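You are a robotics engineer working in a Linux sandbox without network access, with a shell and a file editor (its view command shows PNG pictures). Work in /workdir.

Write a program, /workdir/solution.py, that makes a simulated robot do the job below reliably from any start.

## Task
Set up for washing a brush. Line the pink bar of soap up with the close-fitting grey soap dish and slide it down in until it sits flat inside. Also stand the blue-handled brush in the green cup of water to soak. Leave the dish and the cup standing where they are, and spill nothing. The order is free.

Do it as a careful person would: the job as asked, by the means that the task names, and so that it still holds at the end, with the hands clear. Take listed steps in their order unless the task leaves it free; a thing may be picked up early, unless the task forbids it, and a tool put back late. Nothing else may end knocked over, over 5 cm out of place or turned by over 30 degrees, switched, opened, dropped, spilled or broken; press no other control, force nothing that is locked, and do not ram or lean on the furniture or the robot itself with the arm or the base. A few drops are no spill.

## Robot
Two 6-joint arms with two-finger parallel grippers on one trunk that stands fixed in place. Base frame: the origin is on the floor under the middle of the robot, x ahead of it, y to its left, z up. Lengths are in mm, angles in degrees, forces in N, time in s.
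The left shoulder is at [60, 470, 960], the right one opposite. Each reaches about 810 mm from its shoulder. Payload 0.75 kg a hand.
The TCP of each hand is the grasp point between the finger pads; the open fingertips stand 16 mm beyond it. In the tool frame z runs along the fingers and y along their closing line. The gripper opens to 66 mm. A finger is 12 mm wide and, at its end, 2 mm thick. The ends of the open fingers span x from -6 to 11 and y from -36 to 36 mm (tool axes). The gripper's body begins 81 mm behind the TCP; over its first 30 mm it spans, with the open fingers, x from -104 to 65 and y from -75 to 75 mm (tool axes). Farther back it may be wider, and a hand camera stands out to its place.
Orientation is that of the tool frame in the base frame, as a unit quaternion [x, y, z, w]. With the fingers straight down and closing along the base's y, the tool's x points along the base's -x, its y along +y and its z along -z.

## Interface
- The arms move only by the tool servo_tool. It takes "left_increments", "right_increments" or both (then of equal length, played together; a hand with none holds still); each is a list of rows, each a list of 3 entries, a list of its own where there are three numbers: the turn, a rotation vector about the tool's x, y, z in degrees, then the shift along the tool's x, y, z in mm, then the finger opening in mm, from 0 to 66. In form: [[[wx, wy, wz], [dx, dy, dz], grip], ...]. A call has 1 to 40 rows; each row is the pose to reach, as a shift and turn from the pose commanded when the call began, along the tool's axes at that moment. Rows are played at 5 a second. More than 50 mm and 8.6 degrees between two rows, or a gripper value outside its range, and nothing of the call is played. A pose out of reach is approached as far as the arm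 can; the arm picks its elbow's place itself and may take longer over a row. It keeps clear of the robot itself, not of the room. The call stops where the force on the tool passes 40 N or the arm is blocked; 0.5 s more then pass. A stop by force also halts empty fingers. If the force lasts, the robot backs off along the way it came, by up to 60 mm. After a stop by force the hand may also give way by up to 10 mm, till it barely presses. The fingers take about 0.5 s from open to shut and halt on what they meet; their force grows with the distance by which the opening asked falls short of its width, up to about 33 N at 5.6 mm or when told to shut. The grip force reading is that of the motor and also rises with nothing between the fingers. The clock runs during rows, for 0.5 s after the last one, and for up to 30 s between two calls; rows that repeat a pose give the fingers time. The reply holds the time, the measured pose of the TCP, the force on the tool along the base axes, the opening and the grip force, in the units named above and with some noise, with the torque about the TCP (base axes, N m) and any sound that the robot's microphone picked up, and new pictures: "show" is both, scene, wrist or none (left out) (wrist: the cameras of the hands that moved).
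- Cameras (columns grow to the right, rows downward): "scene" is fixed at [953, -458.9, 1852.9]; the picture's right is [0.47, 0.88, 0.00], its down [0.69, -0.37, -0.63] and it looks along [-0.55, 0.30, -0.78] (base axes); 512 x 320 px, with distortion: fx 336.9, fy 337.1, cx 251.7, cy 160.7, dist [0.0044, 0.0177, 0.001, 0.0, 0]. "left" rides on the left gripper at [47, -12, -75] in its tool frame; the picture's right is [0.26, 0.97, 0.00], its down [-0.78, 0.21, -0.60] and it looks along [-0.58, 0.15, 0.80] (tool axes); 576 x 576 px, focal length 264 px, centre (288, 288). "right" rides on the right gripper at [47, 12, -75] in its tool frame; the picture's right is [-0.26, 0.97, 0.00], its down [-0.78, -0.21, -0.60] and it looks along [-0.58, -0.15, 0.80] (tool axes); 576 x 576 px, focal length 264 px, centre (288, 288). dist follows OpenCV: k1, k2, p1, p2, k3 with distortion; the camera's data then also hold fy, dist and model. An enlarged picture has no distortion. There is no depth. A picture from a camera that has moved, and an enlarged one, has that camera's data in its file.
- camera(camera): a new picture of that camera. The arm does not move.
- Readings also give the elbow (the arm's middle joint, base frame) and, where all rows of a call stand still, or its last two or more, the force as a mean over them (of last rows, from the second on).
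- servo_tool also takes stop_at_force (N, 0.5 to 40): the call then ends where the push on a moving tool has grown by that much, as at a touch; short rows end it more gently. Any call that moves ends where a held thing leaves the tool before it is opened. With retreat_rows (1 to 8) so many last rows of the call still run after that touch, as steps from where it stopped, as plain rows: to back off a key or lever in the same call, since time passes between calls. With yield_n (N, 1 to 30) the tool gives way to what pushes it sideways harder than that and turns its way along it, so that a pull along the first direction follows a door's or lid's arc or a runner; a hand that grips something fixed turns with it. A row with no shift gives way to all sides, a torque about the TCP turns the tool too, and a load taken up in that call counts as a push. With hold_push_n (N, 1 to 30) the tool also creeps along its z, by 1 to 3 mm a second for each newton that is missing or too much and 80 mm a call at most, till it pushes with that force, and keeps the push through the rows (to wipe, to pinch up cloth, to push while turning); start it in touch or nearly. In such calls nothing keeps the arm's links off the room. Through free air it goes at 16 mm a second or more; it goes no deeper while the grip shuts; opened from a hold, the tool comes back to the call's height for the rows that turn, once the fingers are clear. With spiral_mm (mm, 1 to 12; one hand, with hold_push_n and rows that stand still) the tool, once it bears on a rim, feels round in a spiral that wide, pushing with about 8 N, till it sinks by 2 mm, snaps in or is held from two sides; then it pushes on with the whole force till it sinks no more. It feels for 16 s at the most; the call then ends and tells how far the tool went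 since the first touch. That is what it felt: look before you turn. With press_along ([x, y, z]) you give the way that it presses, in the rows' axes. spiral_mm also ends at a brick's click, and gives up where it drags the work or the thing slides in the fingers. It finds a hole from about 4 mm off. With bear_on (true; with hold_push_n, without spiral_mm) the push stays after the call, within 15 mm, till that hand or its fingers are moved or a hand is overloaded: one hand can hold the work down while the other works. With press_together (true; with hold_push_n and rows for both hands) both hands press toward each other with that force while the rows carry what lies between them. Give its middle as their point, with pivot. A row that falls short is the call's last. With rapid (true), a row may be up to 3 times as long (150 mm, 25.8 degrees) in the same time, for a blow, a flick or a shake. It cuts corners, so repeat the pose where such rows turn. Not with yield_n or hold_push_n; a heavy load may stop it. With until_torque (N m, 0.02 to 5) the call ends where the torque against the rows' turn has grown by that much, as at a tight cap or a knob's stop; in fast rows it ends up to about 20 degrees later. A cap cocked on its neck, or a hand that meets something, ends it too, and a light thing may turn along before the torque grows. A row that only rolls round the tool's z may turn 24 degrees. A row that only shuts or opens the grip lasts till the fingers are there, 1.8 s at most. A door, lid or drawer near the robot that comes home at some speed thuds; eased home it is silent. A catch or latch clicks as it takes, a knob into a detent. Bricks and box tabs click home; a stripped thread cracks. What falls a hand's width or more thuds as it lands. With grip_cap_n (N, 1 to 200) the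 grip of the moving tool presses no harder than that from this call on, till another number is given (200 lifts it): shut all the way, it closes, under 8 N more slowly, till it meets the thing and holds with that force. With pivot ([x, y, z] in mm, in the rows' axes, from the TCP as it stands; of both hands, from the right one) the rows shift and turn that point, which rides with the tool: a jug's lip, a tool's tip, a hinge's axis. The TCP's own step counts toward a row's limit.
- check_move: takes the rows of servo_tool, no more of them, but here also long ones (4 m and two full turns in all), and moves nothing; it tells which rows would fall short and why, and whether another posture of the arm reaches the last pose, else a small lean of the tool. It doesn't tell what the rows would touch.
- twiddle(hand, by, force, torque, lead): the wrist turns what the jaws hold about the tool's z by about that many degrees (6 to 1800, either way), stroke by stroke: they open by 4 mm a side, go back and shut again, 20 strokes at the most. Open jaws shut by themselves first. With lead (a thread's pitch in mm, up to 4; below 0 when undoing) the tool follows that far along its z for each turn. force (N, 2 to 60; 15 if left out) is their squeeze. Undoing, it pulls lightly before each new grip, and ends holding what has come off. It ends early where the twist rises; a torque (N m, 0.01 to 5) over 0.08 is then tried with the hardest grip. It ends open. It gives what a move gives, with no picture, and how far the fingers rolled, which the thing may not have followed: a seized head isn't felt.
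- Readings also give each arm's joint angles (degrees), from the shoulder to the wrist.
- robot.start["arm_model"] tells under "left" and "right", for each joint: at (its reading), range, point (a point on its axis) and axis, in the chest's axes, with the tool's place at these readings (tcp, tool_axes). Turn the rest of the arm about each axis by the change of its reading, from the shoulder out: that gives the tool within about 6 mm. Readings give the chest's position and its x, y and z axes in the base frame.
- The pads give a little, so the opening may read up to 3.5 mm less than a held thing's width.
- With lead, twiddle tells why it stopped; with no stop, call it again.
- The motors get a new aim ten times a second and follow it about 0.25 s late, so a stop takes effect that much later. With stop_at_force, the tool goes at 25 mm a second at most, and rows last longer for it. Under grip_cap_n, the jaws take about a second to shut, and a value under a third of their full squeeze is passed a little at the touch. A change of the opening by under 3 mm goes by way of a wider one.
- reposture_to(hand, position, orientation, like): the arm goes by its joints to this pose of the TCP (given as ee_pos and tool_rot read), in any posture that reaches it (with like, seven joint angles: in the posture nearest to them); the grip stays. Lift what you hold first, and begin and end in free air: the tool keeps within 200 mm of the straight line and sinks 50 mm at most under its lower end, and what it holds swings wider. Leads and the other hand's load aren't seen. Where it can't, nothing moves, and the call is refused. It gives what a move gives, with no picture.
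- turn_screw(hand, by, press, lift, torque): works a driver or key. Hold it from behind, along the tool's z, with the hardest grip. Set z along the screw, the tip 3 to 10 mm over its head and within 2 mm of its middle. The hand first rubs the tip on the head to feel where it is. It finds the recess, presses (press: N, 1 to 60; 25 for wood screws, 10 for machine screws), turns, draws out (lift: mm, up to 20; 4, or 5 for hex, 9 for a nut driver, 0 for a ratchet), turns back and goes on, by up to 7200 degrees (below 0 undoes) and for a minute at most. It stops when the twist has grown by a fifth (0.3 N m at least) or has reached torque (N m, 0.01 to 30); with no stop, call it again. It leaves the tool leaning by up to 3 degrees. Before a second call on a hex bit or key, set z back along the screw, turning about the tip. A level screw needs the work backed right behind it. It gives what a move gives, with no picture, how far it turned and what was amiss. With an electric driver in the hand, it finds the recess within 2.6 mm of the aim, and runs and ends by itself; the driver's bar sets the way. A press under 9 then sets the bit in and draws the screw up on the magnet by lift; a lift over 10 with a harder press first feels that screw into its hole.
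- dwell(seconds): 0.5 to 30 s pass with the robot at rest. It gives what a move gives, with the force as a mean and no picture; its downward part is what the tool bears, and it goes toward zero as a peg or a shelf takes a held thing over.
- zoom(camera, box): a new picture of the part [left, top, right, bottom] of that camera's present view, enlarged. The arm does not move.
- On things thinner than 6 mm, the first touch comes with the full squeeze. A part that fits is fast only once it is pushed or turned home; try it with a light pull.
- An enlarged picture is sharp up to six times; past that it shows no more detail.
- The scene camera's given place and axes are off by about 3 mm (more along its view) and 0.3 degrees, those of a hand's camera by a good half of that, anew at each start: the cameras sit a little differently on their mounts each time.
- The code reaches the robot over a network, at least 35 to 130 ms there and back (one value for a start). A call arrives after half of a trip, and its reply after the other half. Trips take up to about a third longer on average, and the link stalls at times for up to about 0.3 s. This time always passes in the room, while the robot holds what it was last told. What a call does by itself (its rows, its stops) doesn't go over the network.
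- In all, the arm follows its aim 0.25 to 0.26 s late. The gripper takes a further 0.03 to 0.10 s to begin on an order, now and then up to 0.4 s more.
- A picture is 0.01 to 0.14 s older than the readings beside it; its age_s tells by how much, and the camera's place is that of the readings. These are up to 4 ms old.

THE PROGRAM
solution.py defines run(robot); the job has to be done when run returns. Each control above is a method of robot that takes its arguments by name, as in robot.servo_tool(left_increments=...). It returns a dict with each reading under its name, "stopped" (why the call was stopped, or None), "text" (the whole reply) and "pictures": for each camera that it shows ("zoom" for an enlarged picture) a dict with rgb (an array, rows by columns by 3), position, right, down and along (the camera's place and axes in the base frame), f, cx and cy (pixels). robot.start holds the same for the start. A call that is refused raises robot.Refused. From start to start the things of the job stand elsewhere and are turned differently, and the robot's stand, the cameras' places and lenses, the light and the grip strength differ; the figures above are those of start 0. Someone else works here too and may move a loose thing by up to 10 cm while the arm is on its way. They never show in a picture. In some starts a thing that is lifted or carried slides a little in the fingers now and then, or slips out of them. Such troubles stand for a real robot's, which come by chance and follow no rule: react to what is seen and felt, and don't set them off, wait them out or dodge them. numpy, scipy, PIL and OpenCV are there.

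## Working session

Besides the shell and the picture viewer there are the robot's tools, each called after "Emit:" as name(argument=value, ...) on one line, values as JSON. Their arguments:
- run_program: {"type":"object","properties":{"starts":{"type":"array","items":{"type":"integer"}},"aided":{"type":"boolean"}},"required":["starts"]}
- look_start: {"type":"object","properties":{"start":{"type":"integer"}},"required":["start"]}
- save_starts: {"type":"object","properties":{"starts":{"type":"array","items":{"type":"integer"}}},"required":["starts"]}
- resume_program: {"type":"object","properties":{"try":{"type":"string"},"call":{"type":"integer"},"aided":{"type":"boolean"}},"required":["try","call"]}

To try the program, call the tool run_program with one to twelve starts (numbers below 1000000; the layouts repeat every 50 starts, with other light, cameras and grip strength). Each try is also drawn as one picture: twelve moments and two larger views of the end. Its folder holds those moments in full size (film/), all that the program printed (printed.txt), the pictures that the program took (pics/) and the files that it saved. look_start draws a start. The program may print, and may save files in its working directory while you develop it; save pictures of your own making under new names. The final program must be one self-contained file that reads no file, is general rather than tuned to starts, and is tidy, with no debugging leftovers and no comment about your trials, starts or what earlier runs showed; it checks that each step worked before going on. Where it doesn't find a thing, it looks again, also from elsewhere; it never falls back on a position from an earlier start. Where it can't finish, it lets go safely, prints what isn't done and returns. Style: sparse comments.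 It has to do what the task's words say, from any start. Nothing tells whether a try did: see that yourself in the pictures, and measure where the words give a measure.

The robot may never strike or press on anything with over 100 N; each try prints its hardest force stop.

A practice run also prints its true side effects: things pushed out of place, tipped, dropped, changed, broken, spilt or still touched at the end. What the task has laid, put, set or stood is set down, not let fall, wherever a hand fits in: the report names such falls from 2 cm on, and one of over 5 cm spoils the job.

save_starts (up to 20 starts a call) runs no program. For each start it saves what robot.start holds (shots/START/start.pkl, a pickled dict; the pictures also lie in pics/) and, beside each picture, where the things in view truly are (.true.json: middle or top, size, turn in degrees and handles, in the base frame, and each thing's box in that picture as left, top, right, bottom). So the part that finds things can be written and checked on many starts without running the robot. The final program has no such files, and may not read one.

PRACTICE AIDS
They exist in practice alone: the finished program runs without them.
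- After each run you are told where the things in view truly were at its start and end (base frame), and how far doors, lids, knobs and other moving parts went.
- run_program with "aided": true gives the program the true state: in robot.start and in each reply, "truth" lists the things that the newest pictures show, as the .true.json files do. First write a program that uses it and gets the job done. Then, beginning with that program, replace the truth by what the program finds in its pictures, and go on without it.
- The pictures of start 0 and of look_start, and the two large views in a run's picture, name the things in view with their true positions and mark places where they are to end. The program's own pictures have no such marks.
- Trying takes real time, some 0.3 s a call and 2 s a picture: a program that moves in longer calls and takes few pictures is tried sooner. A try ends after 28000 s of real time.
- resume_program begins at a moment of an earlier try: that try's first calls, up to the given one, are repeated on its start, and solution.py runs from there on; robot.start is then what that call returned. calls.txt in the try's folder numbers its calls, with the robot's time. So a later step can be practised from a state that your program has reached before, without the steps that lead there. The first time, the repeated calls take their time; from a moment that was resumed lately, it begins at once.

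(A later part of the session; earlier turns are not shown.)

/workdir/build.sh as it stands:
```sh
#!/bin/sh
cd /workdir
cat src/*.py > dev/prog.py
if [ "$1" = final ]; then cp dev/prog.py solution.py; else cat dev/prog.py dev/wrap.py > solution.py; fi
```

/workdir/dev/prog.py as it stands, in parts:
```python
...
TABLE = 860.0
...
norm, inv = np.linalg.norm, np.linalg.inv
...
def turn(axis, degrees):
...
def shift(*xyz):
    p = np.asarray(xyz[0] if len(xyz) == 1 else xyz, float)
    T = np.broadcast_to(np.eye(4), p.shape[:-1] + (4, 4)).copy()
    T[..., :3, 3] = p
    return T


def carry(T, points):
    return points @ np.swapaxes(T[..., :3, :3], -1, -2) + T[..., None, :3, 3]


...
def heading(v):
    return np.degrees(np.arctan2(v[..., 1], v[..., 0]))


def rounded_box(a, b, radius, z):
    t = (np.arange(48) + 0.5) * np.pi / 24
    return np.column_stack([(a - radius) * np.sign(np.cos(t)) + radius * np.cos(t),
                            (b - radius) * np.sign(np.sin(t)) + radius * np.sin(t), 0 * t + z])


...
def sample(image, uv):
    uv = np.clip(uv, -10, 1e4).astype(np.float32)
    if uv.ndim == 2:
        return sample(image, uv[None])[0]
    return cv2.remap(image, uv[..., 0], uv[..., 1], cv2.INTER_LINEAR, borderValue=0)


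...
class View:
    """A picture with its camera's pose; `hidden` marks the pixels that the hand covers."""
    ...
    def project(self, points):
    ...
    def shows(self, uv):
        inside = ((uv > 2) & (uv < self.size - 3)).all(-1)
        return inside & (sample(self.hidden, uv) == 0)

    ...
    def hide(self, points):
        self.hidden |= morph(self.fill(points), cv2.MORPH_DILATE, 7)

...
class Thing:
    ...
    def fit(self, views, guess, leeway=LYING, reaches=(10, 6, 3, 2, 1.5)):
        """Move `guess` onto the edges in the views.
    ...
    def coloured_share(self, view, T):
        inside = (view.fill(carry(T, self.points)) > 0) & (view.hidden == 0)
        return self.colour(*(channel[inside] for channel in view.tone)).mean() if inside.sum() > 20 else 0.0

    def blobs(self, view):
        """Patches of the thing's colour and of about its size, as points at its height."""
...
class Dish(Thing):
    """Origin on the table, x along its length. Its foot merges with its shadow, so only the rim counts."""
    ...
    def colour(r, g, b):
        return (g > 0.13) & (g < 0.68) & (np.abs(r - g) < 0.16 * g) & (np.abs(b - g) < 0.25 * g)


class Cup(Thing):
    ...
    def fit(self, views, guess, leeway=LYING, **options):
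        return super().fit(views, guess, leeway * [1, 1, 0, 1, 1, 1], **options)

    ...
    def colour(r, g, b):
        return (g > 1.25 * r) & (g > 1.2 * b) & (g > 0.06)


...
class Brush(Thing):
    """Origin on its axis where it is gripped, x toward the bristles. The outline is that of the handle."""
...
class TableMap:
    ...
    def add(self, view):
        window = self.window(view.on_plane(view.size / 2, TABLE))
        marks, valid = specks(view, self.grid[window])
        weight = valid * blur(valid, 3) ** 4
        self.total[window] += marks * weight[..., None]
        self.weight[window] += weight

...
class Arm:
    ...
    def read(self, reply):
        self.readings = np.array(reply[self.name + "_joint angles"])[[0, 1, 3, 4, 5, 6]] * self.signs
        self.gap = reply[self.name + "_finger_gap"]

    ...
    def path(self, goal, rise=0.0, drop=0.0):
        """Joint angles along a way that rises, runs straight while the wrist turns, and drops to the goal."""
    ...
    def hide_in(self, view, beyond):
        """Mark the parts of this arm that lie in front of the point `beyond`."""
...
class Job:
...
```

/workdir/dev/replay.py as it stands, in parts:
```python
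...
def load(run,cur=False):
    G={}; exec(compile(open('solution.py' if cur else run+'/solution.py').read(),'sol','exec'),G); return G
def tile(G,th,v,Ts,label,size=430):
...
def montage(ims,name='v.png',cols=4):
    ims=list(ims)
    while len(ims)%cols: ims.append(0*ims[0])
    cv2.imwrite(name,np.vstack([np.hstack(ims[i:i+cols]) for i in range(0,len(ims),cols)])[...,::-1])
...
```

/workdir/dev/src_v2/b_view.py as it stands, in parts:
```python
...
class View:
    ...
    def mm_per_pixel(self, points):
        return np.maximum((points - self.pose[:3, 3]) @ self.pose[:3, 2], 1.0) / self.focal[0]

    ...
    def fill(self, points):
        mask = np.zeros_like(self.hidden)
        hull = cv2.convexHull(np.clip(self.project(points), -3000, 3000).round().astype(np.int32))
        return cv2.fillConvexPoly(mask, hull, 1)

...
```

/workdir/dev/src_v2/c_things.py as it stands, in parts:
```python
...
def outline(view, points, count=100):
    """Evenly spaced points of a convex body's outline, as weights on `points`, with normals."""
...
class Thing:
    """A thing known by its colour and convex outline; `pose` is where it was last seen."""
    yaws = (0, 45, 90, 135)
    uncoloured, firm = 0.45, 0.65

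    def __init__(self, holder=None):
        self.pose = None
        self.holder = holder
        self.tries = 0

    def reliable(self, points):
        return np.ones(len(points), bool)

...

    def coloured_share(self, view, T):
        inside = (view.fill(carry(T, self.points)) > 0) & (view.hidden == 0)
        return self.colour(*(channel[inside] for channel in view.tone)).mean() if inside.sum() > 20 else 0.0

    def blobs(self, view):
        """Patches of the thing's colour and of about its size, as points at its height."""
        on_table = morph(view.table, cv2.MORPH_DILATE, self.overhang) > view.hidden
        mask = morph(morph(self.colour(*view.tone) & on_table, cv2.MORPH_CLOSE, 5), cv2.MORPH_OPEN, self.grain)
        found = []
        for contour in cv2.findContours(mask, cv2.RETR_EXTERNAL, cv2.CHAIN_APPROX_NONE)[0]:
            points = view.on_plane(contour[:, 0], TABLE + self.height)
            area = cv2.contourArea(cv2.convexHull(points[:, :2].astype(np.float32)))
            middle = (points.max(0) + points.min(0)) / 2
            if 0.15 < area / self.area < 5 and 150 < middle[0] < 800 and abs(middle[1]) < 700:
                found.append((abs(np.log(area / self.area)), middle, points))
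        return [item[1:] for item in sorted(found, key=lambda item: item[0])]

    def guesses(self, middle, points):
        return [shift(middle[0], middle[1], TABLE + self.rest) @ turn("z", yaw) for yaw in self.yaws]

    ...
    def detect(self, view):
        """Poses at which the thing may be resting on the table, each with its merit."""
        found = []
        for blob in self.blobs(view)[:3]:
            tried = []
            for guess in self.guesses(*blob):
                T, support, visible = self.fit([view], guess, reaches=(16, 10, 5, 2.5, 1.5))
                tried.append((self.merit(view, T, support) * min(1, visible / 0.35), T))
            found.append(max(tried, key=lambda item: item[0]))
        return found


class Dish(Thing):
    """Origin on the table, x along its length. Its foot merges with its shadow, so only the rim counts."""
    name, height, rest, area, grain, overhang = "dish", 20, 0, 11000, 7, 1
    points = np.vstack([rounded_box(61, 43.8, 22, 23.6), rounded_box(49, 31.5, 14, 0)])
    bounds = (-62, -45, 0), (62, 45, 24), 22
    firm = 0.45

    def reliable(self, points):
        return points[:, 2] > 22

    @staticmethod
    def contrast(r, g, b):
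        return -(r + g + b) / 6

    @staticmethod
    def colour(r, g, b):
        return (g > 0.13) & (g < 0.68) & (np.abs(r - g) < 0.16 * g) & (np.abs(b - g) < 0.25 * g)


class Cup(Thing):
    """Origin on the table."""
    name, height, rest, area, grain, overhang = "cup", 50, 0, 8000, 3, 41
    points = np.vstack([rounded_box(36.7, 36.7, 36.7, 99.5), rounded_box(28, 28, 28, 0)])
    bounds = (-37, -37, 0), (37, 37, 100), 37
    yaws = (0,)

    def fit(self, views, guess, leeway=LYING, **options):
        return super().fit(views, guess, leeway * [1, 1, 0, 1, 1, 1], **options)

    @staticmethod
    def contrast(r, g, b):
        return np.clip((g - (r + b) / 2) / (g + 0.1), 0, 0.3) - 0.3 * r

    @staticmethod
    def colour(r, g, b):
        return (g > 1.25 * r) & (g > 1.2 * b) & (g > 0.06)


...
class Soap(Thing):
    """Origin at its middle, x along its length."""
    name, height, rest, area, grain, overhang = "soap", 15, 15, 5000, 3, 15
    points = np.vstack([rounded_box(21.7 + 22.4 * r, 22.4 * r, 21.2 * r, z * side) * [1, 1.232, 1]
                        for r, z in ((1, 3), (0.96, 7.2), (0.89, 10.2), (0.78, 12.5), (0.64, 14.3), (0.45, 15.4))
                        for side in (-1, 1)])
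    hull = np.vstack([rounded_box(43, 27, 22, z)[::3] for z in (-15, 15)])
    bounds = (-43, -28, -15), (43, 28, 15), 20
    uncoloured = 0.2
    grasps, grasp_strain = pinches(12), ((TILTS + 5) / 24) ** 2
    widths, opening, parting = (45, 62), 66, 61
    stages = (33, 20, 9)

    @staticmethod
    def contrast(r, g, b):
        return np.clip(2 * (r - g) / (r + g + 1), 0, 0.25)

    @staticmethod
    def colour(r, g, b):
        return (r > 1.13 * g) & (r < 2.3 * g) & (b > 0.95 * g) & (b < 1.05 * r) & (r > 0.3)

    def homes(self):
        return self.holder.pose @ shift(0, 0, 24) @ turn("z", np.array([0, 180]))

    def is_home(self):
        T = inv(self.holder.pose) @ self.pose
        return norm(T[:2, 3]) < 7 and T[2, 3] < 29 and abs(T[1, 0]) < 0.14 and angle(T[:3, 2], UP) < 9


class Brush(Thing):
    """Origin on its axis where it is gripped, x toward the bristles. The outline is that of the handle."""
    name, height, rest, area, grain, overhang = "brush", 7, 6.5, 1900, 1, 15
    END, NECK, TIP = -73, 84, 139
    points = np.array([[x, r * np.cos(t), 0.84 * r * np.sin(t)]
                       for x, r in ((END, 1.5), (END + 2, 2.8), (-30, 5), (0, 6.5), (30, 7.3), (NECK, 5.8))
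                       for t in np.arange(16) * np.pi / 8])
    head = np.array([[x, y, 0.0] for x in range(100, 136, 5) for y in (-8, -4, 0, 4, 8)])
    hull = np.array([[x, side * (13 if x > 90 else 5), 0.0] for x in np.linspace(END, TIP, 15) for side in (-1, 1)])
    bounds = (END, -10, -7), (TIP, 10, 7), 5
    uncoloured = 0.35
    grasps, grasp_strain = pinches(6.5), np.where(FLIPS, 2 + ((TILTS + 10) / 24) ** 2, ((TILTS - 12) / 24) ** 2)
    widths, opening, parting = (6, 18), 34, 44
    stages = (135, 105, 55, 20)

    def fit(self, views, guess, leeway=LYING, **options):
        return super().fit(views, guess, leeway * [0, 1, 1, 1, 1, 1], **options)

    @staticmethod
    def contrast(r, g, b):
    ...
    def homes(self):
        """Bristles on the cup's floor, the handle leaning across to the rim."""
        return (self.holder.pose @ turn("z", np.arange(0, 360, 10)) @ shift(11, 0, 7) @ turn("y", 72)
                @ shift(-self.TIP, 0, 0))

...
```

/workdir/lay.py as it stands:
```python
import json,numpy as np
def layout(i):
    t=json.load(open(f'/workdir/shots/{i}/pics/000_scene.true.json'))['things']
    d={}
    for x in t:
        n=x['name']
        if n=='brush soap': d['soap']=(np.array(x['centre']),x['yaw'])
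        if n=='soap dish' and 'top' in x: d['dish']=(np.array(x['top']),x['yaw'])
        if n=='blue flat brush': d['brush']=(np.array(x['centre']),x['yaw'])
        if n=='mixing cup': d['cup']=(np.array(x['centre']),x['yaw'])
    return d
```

Emit:
run_program(starts=[46,47,48,49,3,6], aided=true)

```text
start 46: the program ran to its end; ended at 1 s after 10 calls; force stops 0; side effects: none; picture: runs/015_start46/film.png
truly, at the start (base frame, mm): brush soap middle [572.0, -168.0, 875.0], turned -127.0 degrees; soap dish top [435.0, 48.0, 870.0], turned -153.0 degrees; blue flat brush middle [535.0, 318.0, 866.0], turned -142.0 degrees; mixing cup middle [521.0, 193.0, 910.0], turned -100.0 degrees; blue flat brush bristles middle [452.0, 253.0, 864.0], turned to 0.4 degrees (shut 0.0, open 55.0); soap dish middle [435.0, 48.0, 872.0], turned -153.0 degrees
truly, at the end (base frame, mm): brush soap middle [572.0, -168.0, 875.0], turned -127.0 degrees; soap dish top [435.0, 48.0, 870.0], turned -153.0 degrees; blue flat brush middle [535.0, 318.0, 866.0], turned -142.0 degrees; mixing cup middle [521.0, 193.0, 910.0], turned -100.0 degrees; blue flat brush bristles middle [452.0, 253.0, 864.0], turned to 0.4 degrees (shut 0.0, open 55.0); soap dish middle [435.0, 48.0, 872.0], turned -153.0 degrees
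truly, parts that move: blue flat brush bristles turns from 0 (shut) to 55 (open) degrees: 0.4 at the start, 0.4 to 0.4 on the way, 0.4 at the end

start 47: the program ran to its end; ended at 1 s after 12 calls; force stops 0; side effects: none; picture: runs/015_start47/film.png
truly, at the start (base frame, mm): brush soap middle [548.0, -390.0, 875.0], turned -24.0 degrees; soap dish top [471.0, -84.0, 870.0], turned 96.0 degrees; blue flat brush middle [410.0, 238.0, 866.0], turned -102.0 degrees; mixing cup middle [517.0, 166.0, 910.0], turned -25.0 degrees; blue flat brush bristles middle [389.0, 135.0, 864.0], turned to 0.4 degrees (shut 0.0, open 55.0); soap dish middle [471.0, -84.0, 872.0], turned 96.0 degrees
truly, at the end (base frame, mm): brush soap middle [548.0, -390.0, 875.0], turned -24.0 degrees; soap dish top [471.0, -84.0, 870.0], turned 96.0 degrees; blue flat brush middle [410.0, 238.0, 866.0], turned -102.0 degrees; mixing cup middle [517.0, 166.0, 910.0], turned -25.0 degrees; blue flat brush bristles middle [389.0, 135.0, 864.0], turned to 0.4 degrees (shut 0.0, open 55.0); soap dish middle [471.0, -84.0, 872.0], turned 96.0 degrees
truly, parts that move: blue flat brush bristles turns from 0 (shut) to 55 (open) degrees: 0.4 at the start, 0.4 to 0.4 on the way, 0.4 at the end

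start 48: the program ran to its end; ended at 1 s after 12 calls; force stops 0; side effects: none; picture: runs/015_start48/film.png
truly, at the start (base frame, mm): brush soap middle [626.0, -204.0, 875.0], turned -59.0 degrees; soap dish top [600.0, -70.0, 870.0], turned 0.0 degrees; blue flat brush middle [586.0, 94.0, 866.0], turned 102.0 degrees; mixing cup middle [556.0, 247.0, 910.0], turned 107.0 degrees; blue flat brush bristles middle [564.0, 197.0, 864.0], turned to 0.4 degrees (shut 0.0, open 55.0); soap dish middle [600.0, -70.0, 872.0], turned 0.0 degrees
truly, at the end (base frame, mm): brush soap middle [626.0, -204.0, 875.0], turned -59.0 degrees; soap dish top [600.0, -70.0, 870.0], turned 0.0 degrees; blue flat brush middle [586.0, 94.0, 866.0], turned 102.0 degrees; mixing cup middle [556.0, 247.0, 910.0], turned 107.0 degrees; blue flat brush bristles middle [564.0, 197.0, 864.0], turned to 0.4 degrees (shut 0.0, open 55.0); soap dish middle [600.0, -70.0, 872.0], turned 0.0 degrees
truly, parts that move: blue flat brush bristles turns from 0 (shut) to 55 (open) degrees: 0.4 at the start, 0.4 to 0.4 on the way, 0.4 at the end

start 49: the program ran to its end; ended at 1 s after 9 calls; force stops 0; side effects: none; picture: runs/015_start49/film.png
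truly, at the start (base frame, mm): brush soap middle [573.0, -303.0, 875.0], turned -92.0 degrees; soap dish top [555.0, -132.0, 870.0], turned 36.0 degrees; blue flat brush middle [496.0, 130.0, 866.0], turned 144.0 degrees; mixing cup middle [433.0, 293.0, 910.0], turned 174.0 degrees; blue flat brush bristles middle [411.0, 191.0, 864.0], turned to 0.4 degrees (shut 0.0, open 55.0)
truly, at the end (base frame, mm): brush soap middle [573.0, -303.0, 875.0], turned -92.0 degrees; soap dish top [555.0, -132.0, 870.0], turned 36.0 degrees; blue flat brush middle [496.0, 130.0, 866.0], turned 144.0 degrees; mixing cup middle [433.0, 293.0, 910.0], turned 174.0 degrees; blue flat brush bristles middle [411.0, 191.0, 864.0], turned to 0.4 degrees (shut 0.0, open 55.0)
truly, parts that move: blue flat brush bristles turns from 0 (shut) to 55 (open) degrees: 0.4 at the start, 0.4 to 0.4 on the way, 0.4 at the end

start 3: the program ran to its end; ended at 1 s after 9 calls; force stops 0; side effects: none; picture: runs/015_start3/film.png
truly, at the start (base frame, mm): brush soap middle [437.0, -225.0, 875.0], turned -174.0 degrees; soap dish top [522.0, -4.0, 870.0], turned -97.0 degrees; blue flat brush middle [432.0, 129.0, 866.0], turned 22.0 degrees; mixing cup middle [438.0, 237.0, 910.0], turned -14.0 degrees; blue flat brush bristles middle [529.0, 169.0, 864.0], turned to 0.4 degrees (shut 0.0, open 55.0); soap dish middle [522.0, -4.0, 872.0], turned -97.0 degrees
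truly, at the end (base frame, mm): brush soap middle [437.0, -225.0, 875.0], turned -174.0 degrees; soap dish top [522.0, -4.0, 870.0], turned -97.0 degrees; blue flat brush middle [432.0, 129.0, 866.0], turned 22.0 degrees; mixing cup middle [438.0, 237.0, 910.0], turned -14.0 degrees; blue flat brush bristles middle [529.0, 169.0, 864.0], turned to 0.4 degrees (shut 0.0, open 55.0); soap dish middle [522.0, -4.0, 872.0], turned -97.0 degrees
truly, parts that move: blue flat brush bristles turns from 0 (shut) to 55 (open) degrees: 0.4 at the start, 0.4 to 0.4 on the way, 0.4 at the end

start 6: the program ran to its end; ended at 1 s after 10 calls; force stops 0; side effects: none; picture: runs/015_start6/film.png
truly, at the start (base frame, mm): brush soap middle [402.0, -241.0, 875.0], turned 137.0 degrees; soap dish top [542.0, -8.0, 870.0], turned -161.0 degrees; blue flat brush middle [391.0, 263.0, 866.0], turned -105.0 degrees; mixing cup middle [516.0, 301.0, 910.0], turned 5.0 degrees; blue flat brush bristles middle [363.0, 162.0, 864.0], turned to 0.4 degrees (shut 0.0, open 55.0); soap dish middle [542.0, -8.0, 872.0], turned -161.0 degrees
truly, at the end (base frame, mm): brush soap middle [402.0, -241.0, 875.0], turned 137.0 degrees; soap dish top [542.0, -8.0, 870.0], turned -161.0 degrees; blue flat brush middle [391.0, 263.0, 866.0], turned -105.0 degrees; mixing cup middle [516.0, 301.0, 910.0], turned 5.0 degrees; blue flat brush bristles middle [363.0, 162.0, 864.0], turned to 0.4 degrees (shut 0.0, open 55.0); soap dish middle [542.0, -8.0, 872.0], turned -161.0 degrees
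truly, parts that move: blue flat brush bristles turns from 0 (shut) to 55 (open) degrees: 0.4 at the start, 0.4 to 0.4 on the way, 0.4 at the end
```

```bash
cd /workdir && cat > dev/data.py <<'EOF'
import sys,pickle,glob,cv2,numpy as np
sys.path.insert(0,'/workdir/dev'); sys.path.insert(0,'/workdir')
from lay import layout
def dec(p): return dict(p,rgb=cv2.imdecode(p['rgb'],1))
def starts(): return sorted((int(f.split('start')[1].split('/')[0]),f) for f in glob.glob('/workdir/runs/01[1-5]_start*/coll.pkl'))
def get(f):
    d=pickle.load(open(f,'rb')); st=d['start']; st['pictures']={k:dec(p) for k,p in st['pictures'].items()}
    return st,[dec(p) for p in d['sweep']],{k:dec(p) for k,p in d['zooms'].items()}
def truth(G,i):
    L=layout(i); out={}
    for n,z in (('dish',0),('cup',0),('soap',15),('brush',6.5)):
        p,y=L[n]; out[n]=G.shift(p[0],p[1],860+z)@G.turn('z',y)@G.shift(-21*(n=='brush'),0,0)
    return out
EOF
cat > dev/u1.py <<'EOF'
from data import *
import prog as G
ims=[]
for i,f in starts():
    st,sw,z=get(f); T=truth(G,i)['brush']; v=G.View(z['brush'])
    T2,s,vis=G.Brush().fit([v],T,reaches=(10,5,2.5,1.5))
    if s>0.5: T=T2
    x,y=np.meshgrid(np.arange(-90,160,0.5),np.arange(-20,20,0.5))
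    uv=v.project(G.carry(T,np.stack([x,y,0*x],-1).reshape(-1,3))).reshape(*x.shape,2)
    im=np.clip(np.dstack([G.sample(c,uv) for c in v.tone])*235,0,255).astype(np.uint8)
    cv2.putText(im,f'{i} {s:.2f}',(2,12),0,0.45,(255,0,0),1); ims.append(im)
while len(ims)%3: ims.append(0*ims[0])
cv2.imwrite('/workdir/v.png',np.vstack([np.hstack(ims[i:i+3]) for i in range(0,len(ims),3)])[...,::-1])
EOF
cd dev && python u1.py
```

```text
(no output)
```

View /workdir/v.png

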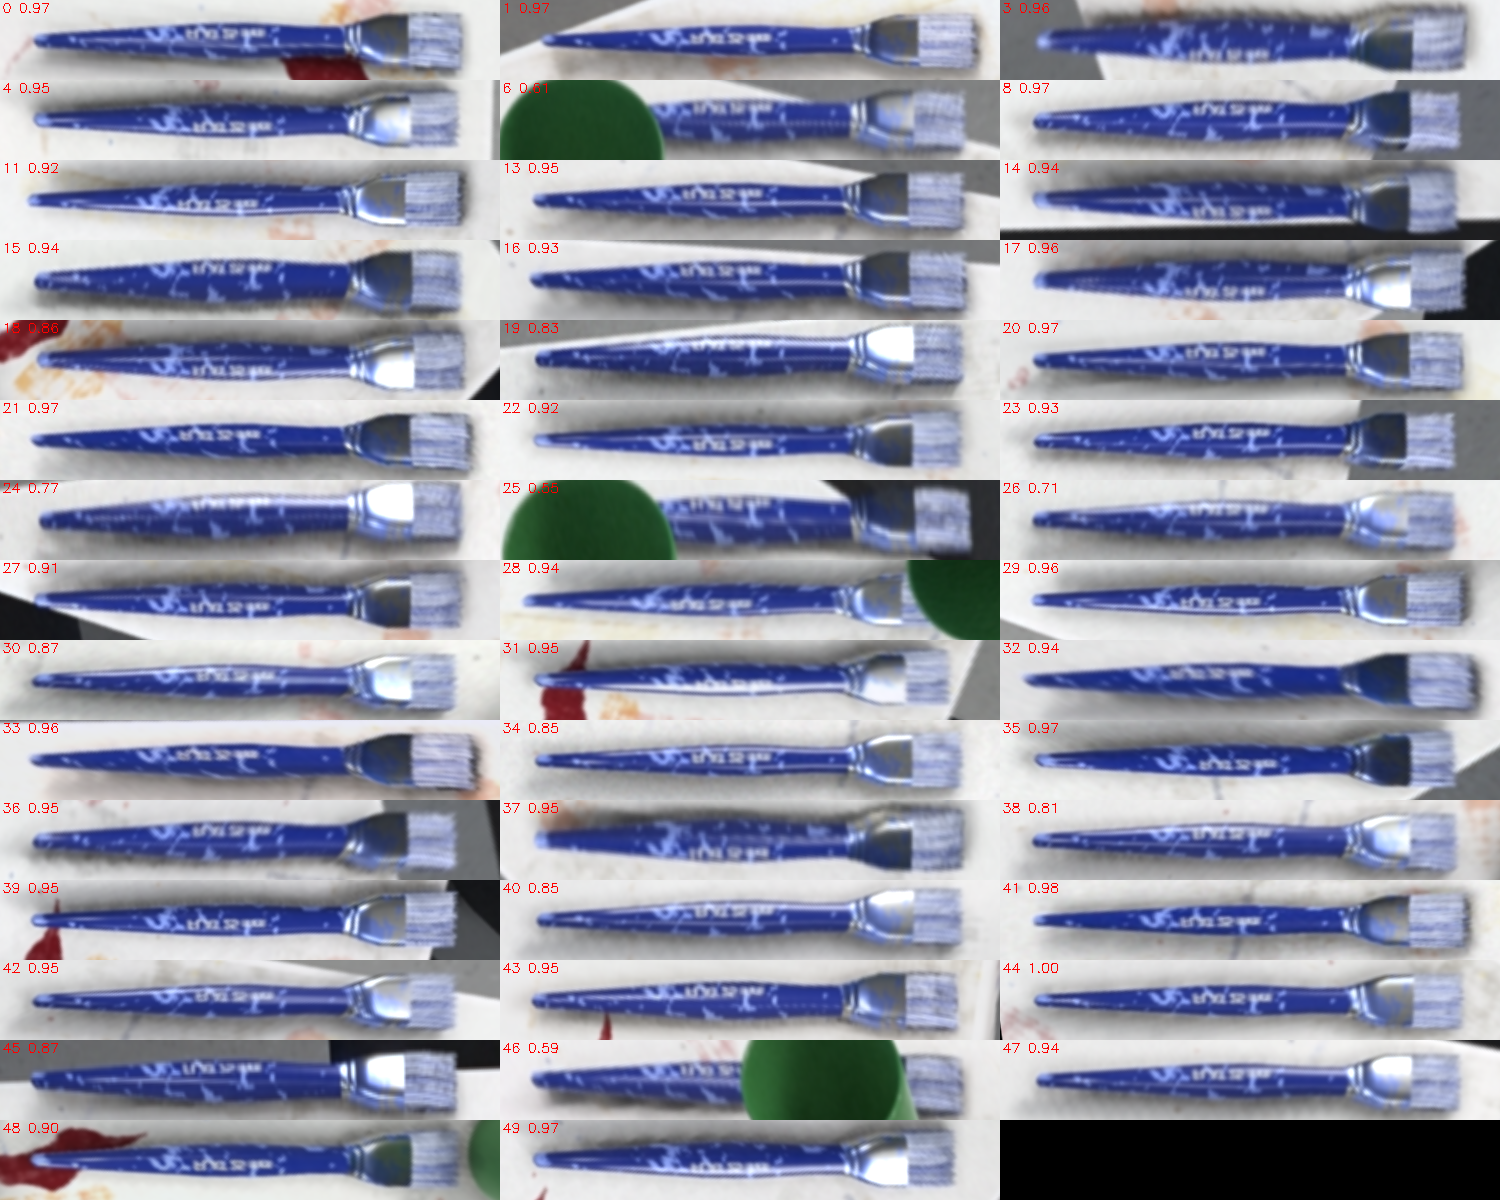

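```bash
cd /workdir/dev && cat > u2.py <<'EOF'
from data import *
import prog as G
np.set_printoptions(precision=2,suppress=True,linewidth=200)
B=[];H=[];O=[]
for i,f in starts():
    st,sw,z=get(f); T=truth(G,i)['brush']; v=G.View(z['brush'])
    T2,s,vis=G.Brush().fit([v],T,reaches=(10,5,2.5,1.5))
    if s<0.7 or i==28: continue
    def g(xs,ys):
        uv=v.project(G.carry(T2,np.array([[x,y,0.] for x in xs for y in ys]))); return np.stack([G.sample(c,uv) for c in v.tone],-1)
    b=g(range(120,136,3),range(-8,9,4)); B.append(b); H.append(g(range(-66,80,4),[0])); O.append(np.vstack([g(range(-72,-40,8),[-11,11]),g([-82,-90,148,156],[-6,0,6])]))
for n,X in (('bristle',B),('handle',H),('out',O)):
    A=np.vstack(X); print(n,'r',np.percentile(A[:,0],[2,10,50,90,98]),'b',np.percentile(A[:,2],[2,10,50,90,98]),'b/r',np.percentile(A[:,2]/A[:,0],[2,10,50,90,98]),'b-r',np.percentile(A[:,2]-A[:,0],[2,10,50,90,98]))
    deep=[G.Brush.colour(*x.T).mean() for x in X]; pale=[((x[:,2]-x[:,0]>0.08)&~G.Brush.colour(*x.T)).mean() for x in X]
    print('  deep',np.percentile(deep,[0,10,50,90,100]),'pale',np.percentile(pale,[0,10,50,90,100]))
EOF
python u2.py
```

```text
bristle r [0.49 0.55 0.69 0.79 0.83] b [0.69 0.76 0.87 0.95 0.99] b/r [1.16 1.19 1.26 1.38 1.47] b-r [0.12 0.14 0.18 0.22 0.25]
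  deep [0.   0.   0.   0.07 0.17] pale [0.83 0.9  1.   1.   1.  ]
handle r [0.13 0.16 0.25 0.5  0.64] b [0.5  0.56 0.62 0.83 0.97] b/r [1.36 1.66 2.44 3.57 4.25] b-r [0.22 0.29 0.38 0.44 0.45]
  deep [0.7  0.76 0.97 1.   1.  ] pale [0.   0.   0.03 0.24 0.3 ]
out r [0.2  0.47 0.96 1.01 1.04] b [0.13 0.48 0.96 1.02 1.04] b/r [0.7  0.98 1.   1.02 1.1 ] b-r [-0.18 -0.02  0.    0.01  0.03]
  deep [0. 0. 0. 0. 0.] pale [0. 0. 0. 0. 0.]
```

```bash
cd /workdir && python - <<'EOF'
import re
p='src/c_things.py'; s=open(p).read()
old=s[s.index('    head = np.array([[x, y, 0.0] for x in range(100, 136, 5)'):s.index('    hull = np.array([[x, side * (13')]
new='''    # Points that look plain, pale blue (the bristles) and deep blue.
    probes = (np.array([*product(range(-72, -39, 8), (-11, 11), [0]), *product((-88, -80, 147, 155), (-6, 0, 6), [0])]),
              np.array(list(product(range(120, 137, 4), range(-8, 9, 4), [0]))),
              np.array(list(product(range(-68, 81, 4), [0], [0]))))
'''
s=s.replace(old,new)
old=s[s.index('    def guesses(self, middle, points):\n        centre = points.mean(0)'):s.index('    def homes(self):\n        """Bristles')]
new='''    def votes(self, view, T):
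        """For each probe, 1 if it looks right, -1 if it looks wrong, and 0 if it doesn't tell."""
        votes = []
        for probes, scores in zip(self.probes, ((1, -1, -1), (-1, 1, -1), (-1, 0, 1))):
            uv = view.project(carry(T, probes))
            r, g, b = (sample(channel, uv) for channel in view.tone)
            votes.append(np.choose(np.where(self.colour(r, g, b), 2, b - r > 0.08), scores) * view.shows(uv))
        return np.concatenate(votes, -1)

    def guesses(self, view, middle, points):
        x, y, _ = points.mean(0)
        along = heading(np.linalg.svd(points - points.mean(0), full_matrices=False)[2][0])
        yaws, slides = np.array(list(product(np.add.outer([0, 180], range(-6, 7, 2)).ravel(), range(-90, 80, 3)))).T
        poses = shift(x, y, TABLE + self.rest) @ turn("z", along + yaws) @ shift(np.outer(slides, [1, 0, 0]))
        return [poses[self.votes(view, poses).sum(1).argmax()]]

    def merit(self, view, T, support):
        votes = self.votes(view, T)
        return min(support + 0.15, votes.sum() / max(np.abs(votes).sum(), 30))

'''
s=s.replace(old,new)
s=s.replace('def guesses(self, middle, points):\n        return [shift(middle','def guesses(self, view, middle, points):\n        return [shift(middle')
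s=s.replace('self.guesses(*blob)','self.guesses(view, *blob)')
s=s.replace('    uncoloured = 0.35\n','')
s=s.replace('''    bounds = (-37, -37, 0), (37, 37, 100), 37
''','''    upper_part = np.vstack([points[:48], rounded_box(31, 31, 31, 32)])
    bounds = (-37, -37, 0), (37, 37, 100), 37
''')
open(p,'w').write(s)
EOF
./build.sh; cd dev; cat > u3.py <<'EOF'
from data import *
import prog as G,time
np.set_printoptions(precision=1,suppress=True,linewidth=200)
class R: pass
sel=list(map(int,sys.argv[1:]))
for i,f in starts():
    if sel and i not in sel: continue
    st,sw,z=get(f); TT=truth(G,i); r=R(); r.start=st; J=G.Job(r)
    def mk(p):
        v=G.View(p)
        for a in J.arms: a.hide_in(v,np.array([480,0,860.]))
        return v
    views=[mk(p) for p in sw]; out=f'{i:2d}'; flag=False
    for th in (J.cup,J.dish,J.soap,J.brush):
        T0=TT[th.name]; zz=mk(z[th.name])
        if th is not J.cup:
            for v in views+[zz]: v.hide(G.carry(J.cup.pose,J.cup.upper_part))
        def right(T):
            d=G.inv(T0)@T; y=abs(G.heading(d[:3,0])); y=0 if th is J.cup else y if th is J.brush else min(y,180-y)
            return G.norm(d[:2,3])<22 and y<9
        found=sorted((x for v in views for x in th.detect(v)),key=lambda x:-x[0])
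        good=max([m for m,T in found if right(T)],default=0); bad=max([m for m,T in found if not right(T)],default=0)
        fz=th.detect(zz); gz=max([m for m,T in fz if right(T)],default=0); bz=max([m for m,T in fz if not right(T)],default=0)
        th.pose=max(fz,key=lambda x:x[0],default=(0,T0))[1]
        w=gz<0.72 or bz>0.55 or bad>0.6 or good<0.5
        if w: out+=f' | {th.name} sweep {good:.2f}/{bad:.2f} zoom {gz:.2f}/{bz:.2f}'
    if len(out)>2: print(out,flush=True)
EOF
time python u3.py
```

```text
 1 | dish sweep 0.71/0.45 zoom 0.71/0.00
 6 | brush sweep 0.00/0.88 zoom 1.00/0.00
 8 | brush sweep 1.00/0.80 zoom 1.00/0.00
11 | soap sweep 0.98/0.83 zoom 1.00/0.00
13 | dish sweep 0.80/0.00 zoom 0.68/0.00
17 | dish sweep 0.98/0.64 zoom 0.98/0.23
19 | dish sweep 0.98/0.62 zoom 0.90/0.47
20 | dish sweep 1.00/0.36 zoom 0.70/0.00
21 | brush sweep 1.00/0.94 zoom 1.00/0.00
25 | brush sweep 1.00/0.83 zoom 1.00/0.00
26 | dish sweep 0.94/0.66 zoom 0.94/0.00
28 | dish sweep 0.84/0.52 zoom 0.74/0.59
29 | dish sweep 0.73/0.66 zoom 0.81/0.00
30 | brush sweep 0.97/-0.24 zoom 0.71/0.00
33 | dish sweep 0.69/0.40 zoom 0.70/0.00
38 | brush sweep 1.00/0.73 zoom 0.98/0.00
39 | dish sweep 0.60/0.32 zoom 0.61/0.00
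40 | dish sweep 0.00/0.69 zoom 0.97/0.63
43 | dish sweep 0.00/0.43 zoom 0.00/0.42
44 | dish sweep 0.66/0.59 zoom 0.63/0.00 | brush sweep 1.00/0.61 zoom 1.00/0.00
45 | dish sweep 0.97/0.53 zoom 0.89/0.59
49 | dish sweep 0.91/0.83 zoom 0.81/0.57
real	0m30.728s
user	0m30.902s
sys	0m0.540s
```

```bash
cd /workdir/dev && cat > u4.py <<'EOF'
from data import *
import prog as G
from replay import tile,montage
class R: pass
name=sys.argv[1]; ims=[]; F=dict(starts())
for spec in sys.argv[2:]:
    i=int(spec.rstrip('s')); st,sw,z=get(F[i]); TT=truth(G,i); r=R(); r.start=st; J=G.Job(r); th=getattr(J,name); T0=TT[name]
    def mk(p):
        v=G.View(p)
        for a in J.arms: a.hide_in(v,np.array([480,0,860.]))
        if name!='cup': v.hide(G.carry(TT['cup'],J.cup.upper_part))
        return v
    if spec[-1]=='s':
        def right(T):
            d=G.inv(T0)@T; y=abs(G.heading(d[:3,0])); y=y if name=='brush' else min(y,180-y); return G.norm(d[:2,3])<22 and y<9
        c=[(m,T,v) for v in map(mk,sw) for m,T in th.detect(v) if not right(T)]; m,T,v=max(c,key=lambda x:x[0])
        ims.append(tile(vars(G),th,v,[T],f'{i} sweep wrong {m:.2f}',400))
    else:
        v=mk(z[name]); T,s,vis=th.fit([v],T0,reaches=(16,10,5,2.5,1.5))
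        ims.append(tile(vars(G),th,v,[T],f'{i} from truth sup {s:.2f} vis {vis:.2f} sh {th.coloured_share(v,T):.2f} best {max([m for m,_ in th.detect(v)],default=0):.2f}',400))
montage(ims,'/workdir/v.png')
EOF
python u4.py dish 43 39 44 13 20 33 1 28 40s 49s 29s 26s
```

```text
(no output)
```

View /workdir/v.png

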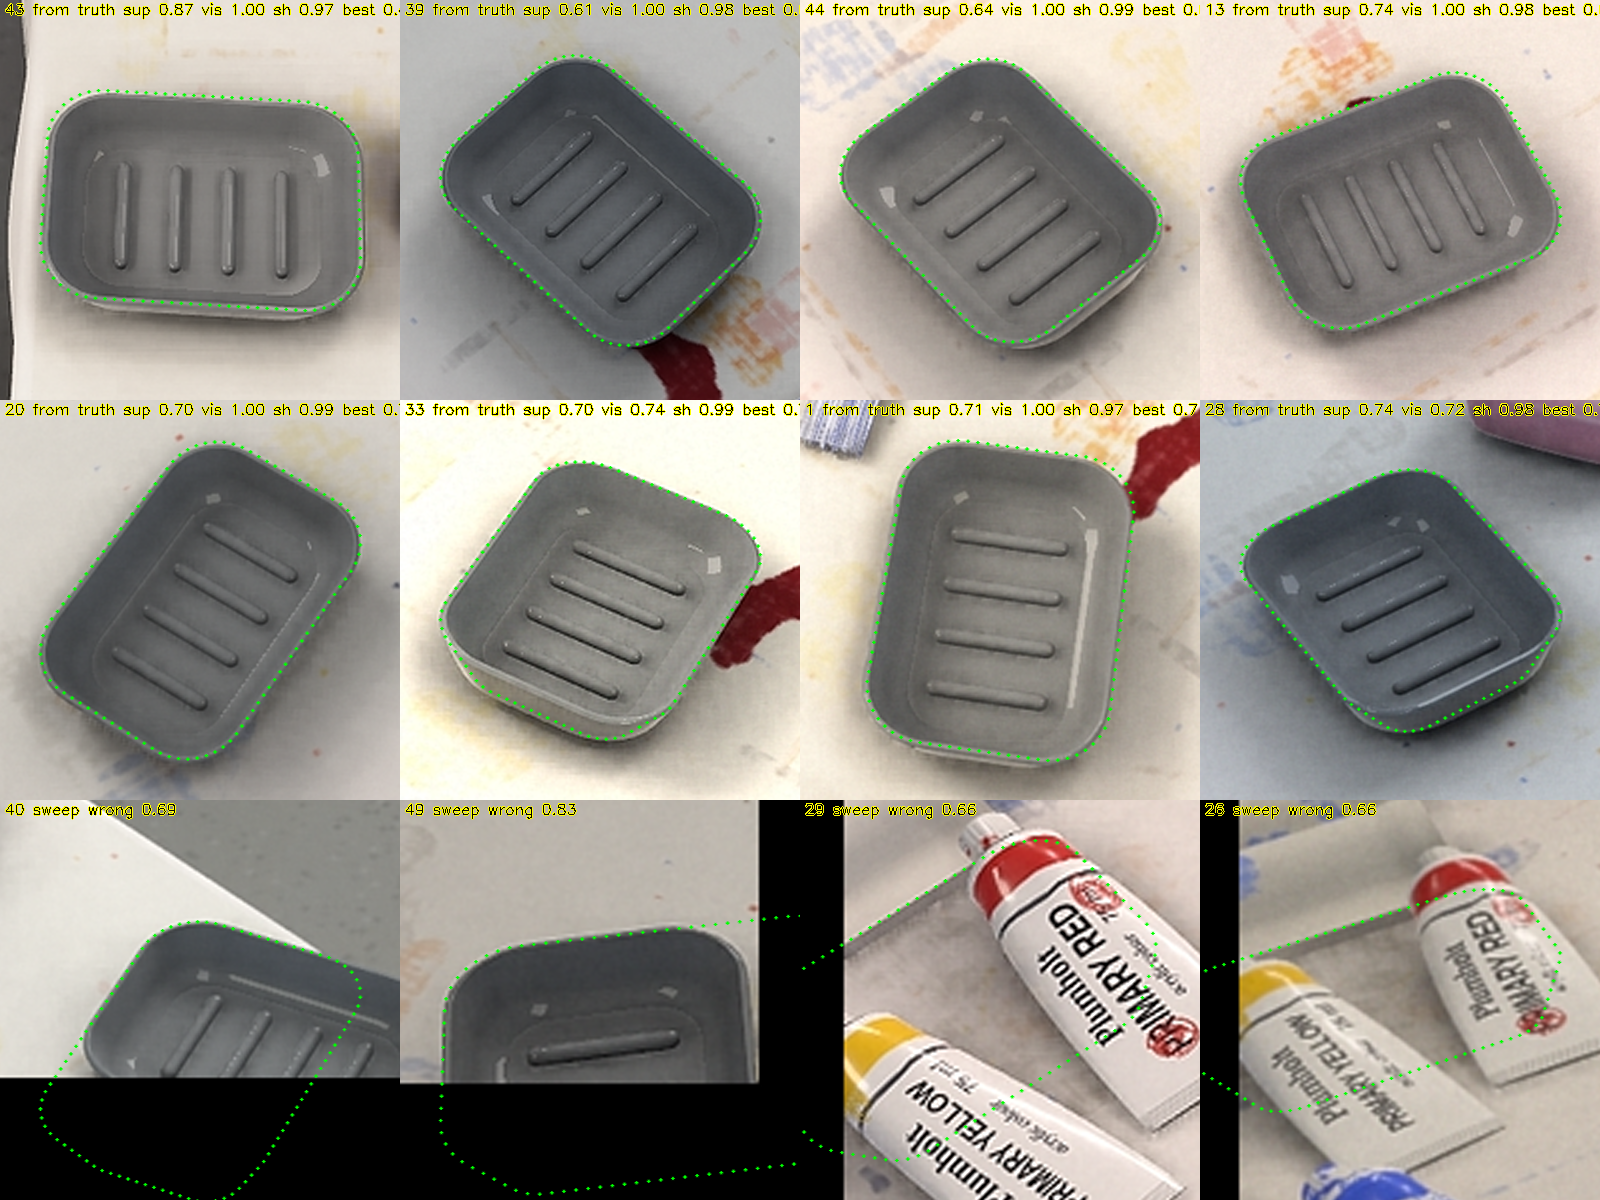

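```bash
cd /workdir/dev && cat > u5.py <<'EOF'
from data import *
import prog as G
F=dict(starts()); ims=[]
for i in map(int,sys.argv[1:]):
    st,sw,z=get(F[i]); v=G.View(z['dish']); th=G.Dish()
    m=th.colour(*v.tone); im=v.rgb.copy(); im[m]=im[m]*0.5+[120,0,120]; im[v.table==0]*=0.4
    for mid,pts in th.blobs(v):
        cv2.polylines(im,[v.project(pts).round().astype(np.int32)],True,(0,255,0),2)
    ims.append(cv2.resize(im.astype(np.uint8),(512,320)))
while len(ims)%3: ims.append(0*ims[0])
cv2.imwrite('/workdir/v.png',np.vstack([np.hstack(ims[i:i+3]) for i in range(0,len(ims),3)])[...,::-1])
EOF
python u5.py 43 40 0 23 28 49
```

```text
(no output)
```

View /workdir/v.png

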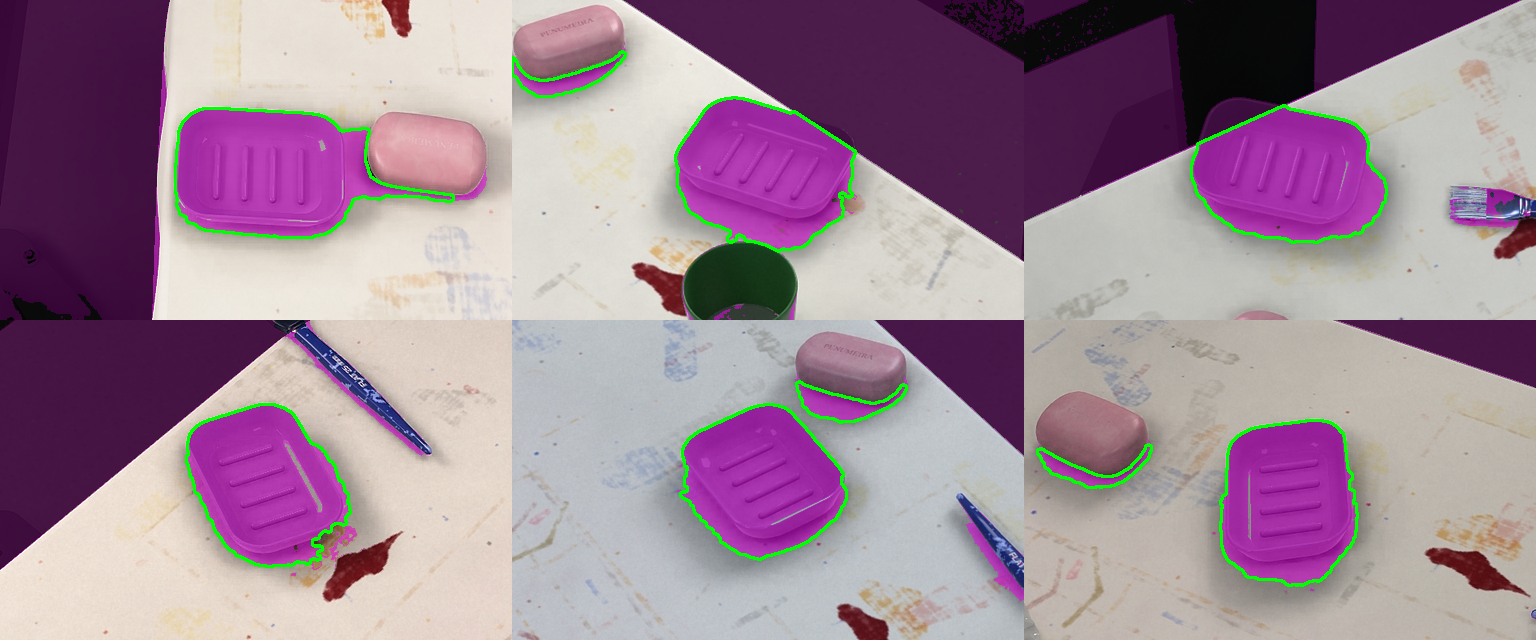

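```bash
cd /workdir && python - <<'EOF'
p='src/c_things.py'; s=open(p).read()
def rep(a,b,n=1):
    global s
    assert s.count(a)>=1,a
    s=s.replace(a,b)
def between(a,b,new):
    global s
    i=s.index(a); j=s.index(b,i); s=s[:i]+new+s[j:]
between('    def coloured_share(self, view, T):','    def blobs(','''    def coloured_share(self, view, T):
        inside = (view.fill(carry(T, self.points)) > 0) & (view.hidden == 0)
        tone = [channel[inside] for channel in view.tone]
        return np.any([thing.colour(*tone) for thing in [self, *self.contents]], 0).mean() if inside.sum() > 20 else 0.0

''')
between('    def guesses(self, view, middle, points):\n        return [shift(middle','class Dish(','''    def guesses(self, view, patch):
        """The poses round a patch at which the outline meets the most contrast."""
        image, middle = self.contrast(*view.tone), (patch.max(0) + patch.min(0)) / 2
        shifts = np.array(list(product(range(-60, 61, 4), range(-60, 61, 4), [self.rest - self.height])))
        found = []
        for yaw in self.yaws:
            T = shift(middle) @ turn("z", yaw)
            weights, normals = outline(view, carry(T, self.points), 40)
            uv = view.project(carry(T, weights @ self.points) + shifts[:, None])
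            step = normals * 3 / view.mm_per_pixel(middle)
            fall = np.clip(sample(image, uv - step) - sample(image, uv + step), -0.01, 0.08)
            score = (fall * view.shows(uv - step) * view.shows(uv + step)).sum(1)
            found.append((score.max(), shift(shifts[score.argmax()]) @ T))
        return [T for _, T in sorted(found, key=lambda item: -item[0])[:3]]

    def merit(self, view, T):
        return self.coloured_share(view, T) + self.uncoloured

    def judge(self, view, guess):
        """The pose near the guess at which the thing rests on the table, after its merit."""
        T, support, visible = self.fit([view], guess)
        return min(support + 0.8 - self.firm, self.merit(view, T)) * min(1, visible / 0.35), T

    def detect(self, view):
        return [max((self.judge(view, guess) for guess in self.guesses(view, patch)), key=lambda item: item[0])
                for patch in self.patches(view)[:3]]


''')
rep('def blobs(self, view)','def patches(self, view)')
rep('''            middle = (points.max(0) + points.min(0)) / 2
            if 0.15 < area / self.area < 5 and 150 < middle[0] < 800 and abs(middle[1]) < 700:
                found.append((abs(np.log(area / self.area)), middle, points))
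        return [item[1:] for item in sorted(found, key=lambda item: item[0])]''','''            x, y, _ = points.mean(0)
            if 0.15 < area / self.area < 5 and 150 < x < 800 and abs(y) < 700:
                found.append((abs(np.log(area / self.area)), points))
        return [points for _, points in sorted(found, key=lambda item: item[0])]''')
rep('''    yaws = (0, 45, 90, 135)
    uncoloured, firm = 0.45, 0.65
''','''    yaws = range(0, 180, 10)
    uncoloured, firm = 0.1, 0.65
''')
rep('''        self.holder = holder
''','''        self.holder, self.contents = holder, []
        if holder:
            holder.contents.append(self)
''')
rep('''    yaws = (0,)
''','''    yaws = (0,)
    uncoloured = 0.3
''')
rep("    uncoloured = 0.2\n","")
rep('''    def guesses(self, view, middle, points):
        x, y, _ = points.mean(0)
        along = heading(np.linalg.svd(points - points.mean(0), full_matrices=False)[2][0])''','''    def guesses(self, view, patch):
        x, y, _ = patch.mean(0)
        along = heading(np.linalg.svd(patch - patch.mean(0), full_matrices=False)[2][0])''')
rep('''    def merit(self, view, T, support):
        votes = self.votes(view, T)
        return min(support + 0.15, votes.sum() / max(np.abs(votes).sum(), 30))''','''    def merit(self, view, T):
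        votes = self.votes(view, T)
        return votes.sum() / max(np.abs(votes).sum(), 30)''')
open(p,'w').write(s)
EOF
./build.sh; cd dev; sed -i 's/w=gz<0.72 or bz>0.55 or bad>0.6 or good<0.5/w=gz<0.88 or bz>0.65 or bad>0.85 or good<0.6/' u3.py; time python u3.py
```

```text
 0 | dish sweep 0.00/0.79 zoom 1.09/0.00
 6 | brush sweep 0.00/0.88 zoom 1.00/0.00
14 | dish sweep 1.09/0.88 zoom 1.08/0.22
19 | dish sweep 1.09/0.79 zoom 1.08/0.74
21 | brush sweep 1.00/0.94 zoom 1.00/0.00
26 | brush sweep 1.00/0.23 zoom 0.85/0.00
27 | dish sweep 1.09/0.78 zoom 1.08/0.65
28 | dish sweep 1.09/0.87 zoom 1.08/0.86
29 | cup sweep 0.86/0.00 zoom 0.85/0.00
30 | dish sweep 1.05/0.95 zoom 1.05/0.41
31 | brush sweep 0.97/0.00 zoom 0.88/0.00
34 | cup sweep 0.89/0.00 zoom 0.88/0.00
38 | soap sweep 1.09/0.89 zoom 1.09/0.00
39 | cup sweep 0.91/0.00 zoom 0.80/0.00
40 | dish sweep 1.09/0.70 zoom 1.09/0.85
44 | cup sweep 0.92/0.00 zoom 0.88/0.00
45 | dish sweep 1.09/0.67 zoom 1.09/0.70
real	1m0.787s
user	1m0.999s
sys	0m0.468s
```

```bash
cd /workdir/dev && sed -i "s/i=int(spec.rstrip('s'))/i=int(spec.rstrip('sz'))/; s/if spec\[-1\]=='s':/if spec[-1] in 'sz':/; s/for v in map(mk,sw) for m,T/for v in map(mk,sw if spec[-1]=='s' else [z[name]]) for m,T/" u4.py && python u4.py dish 28z 40z 30s 0s 14s 19z 45z 27z && cp ../v.png ../w.png && python u4.py cup 39 29 34 44
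```

```text
(no output)
```

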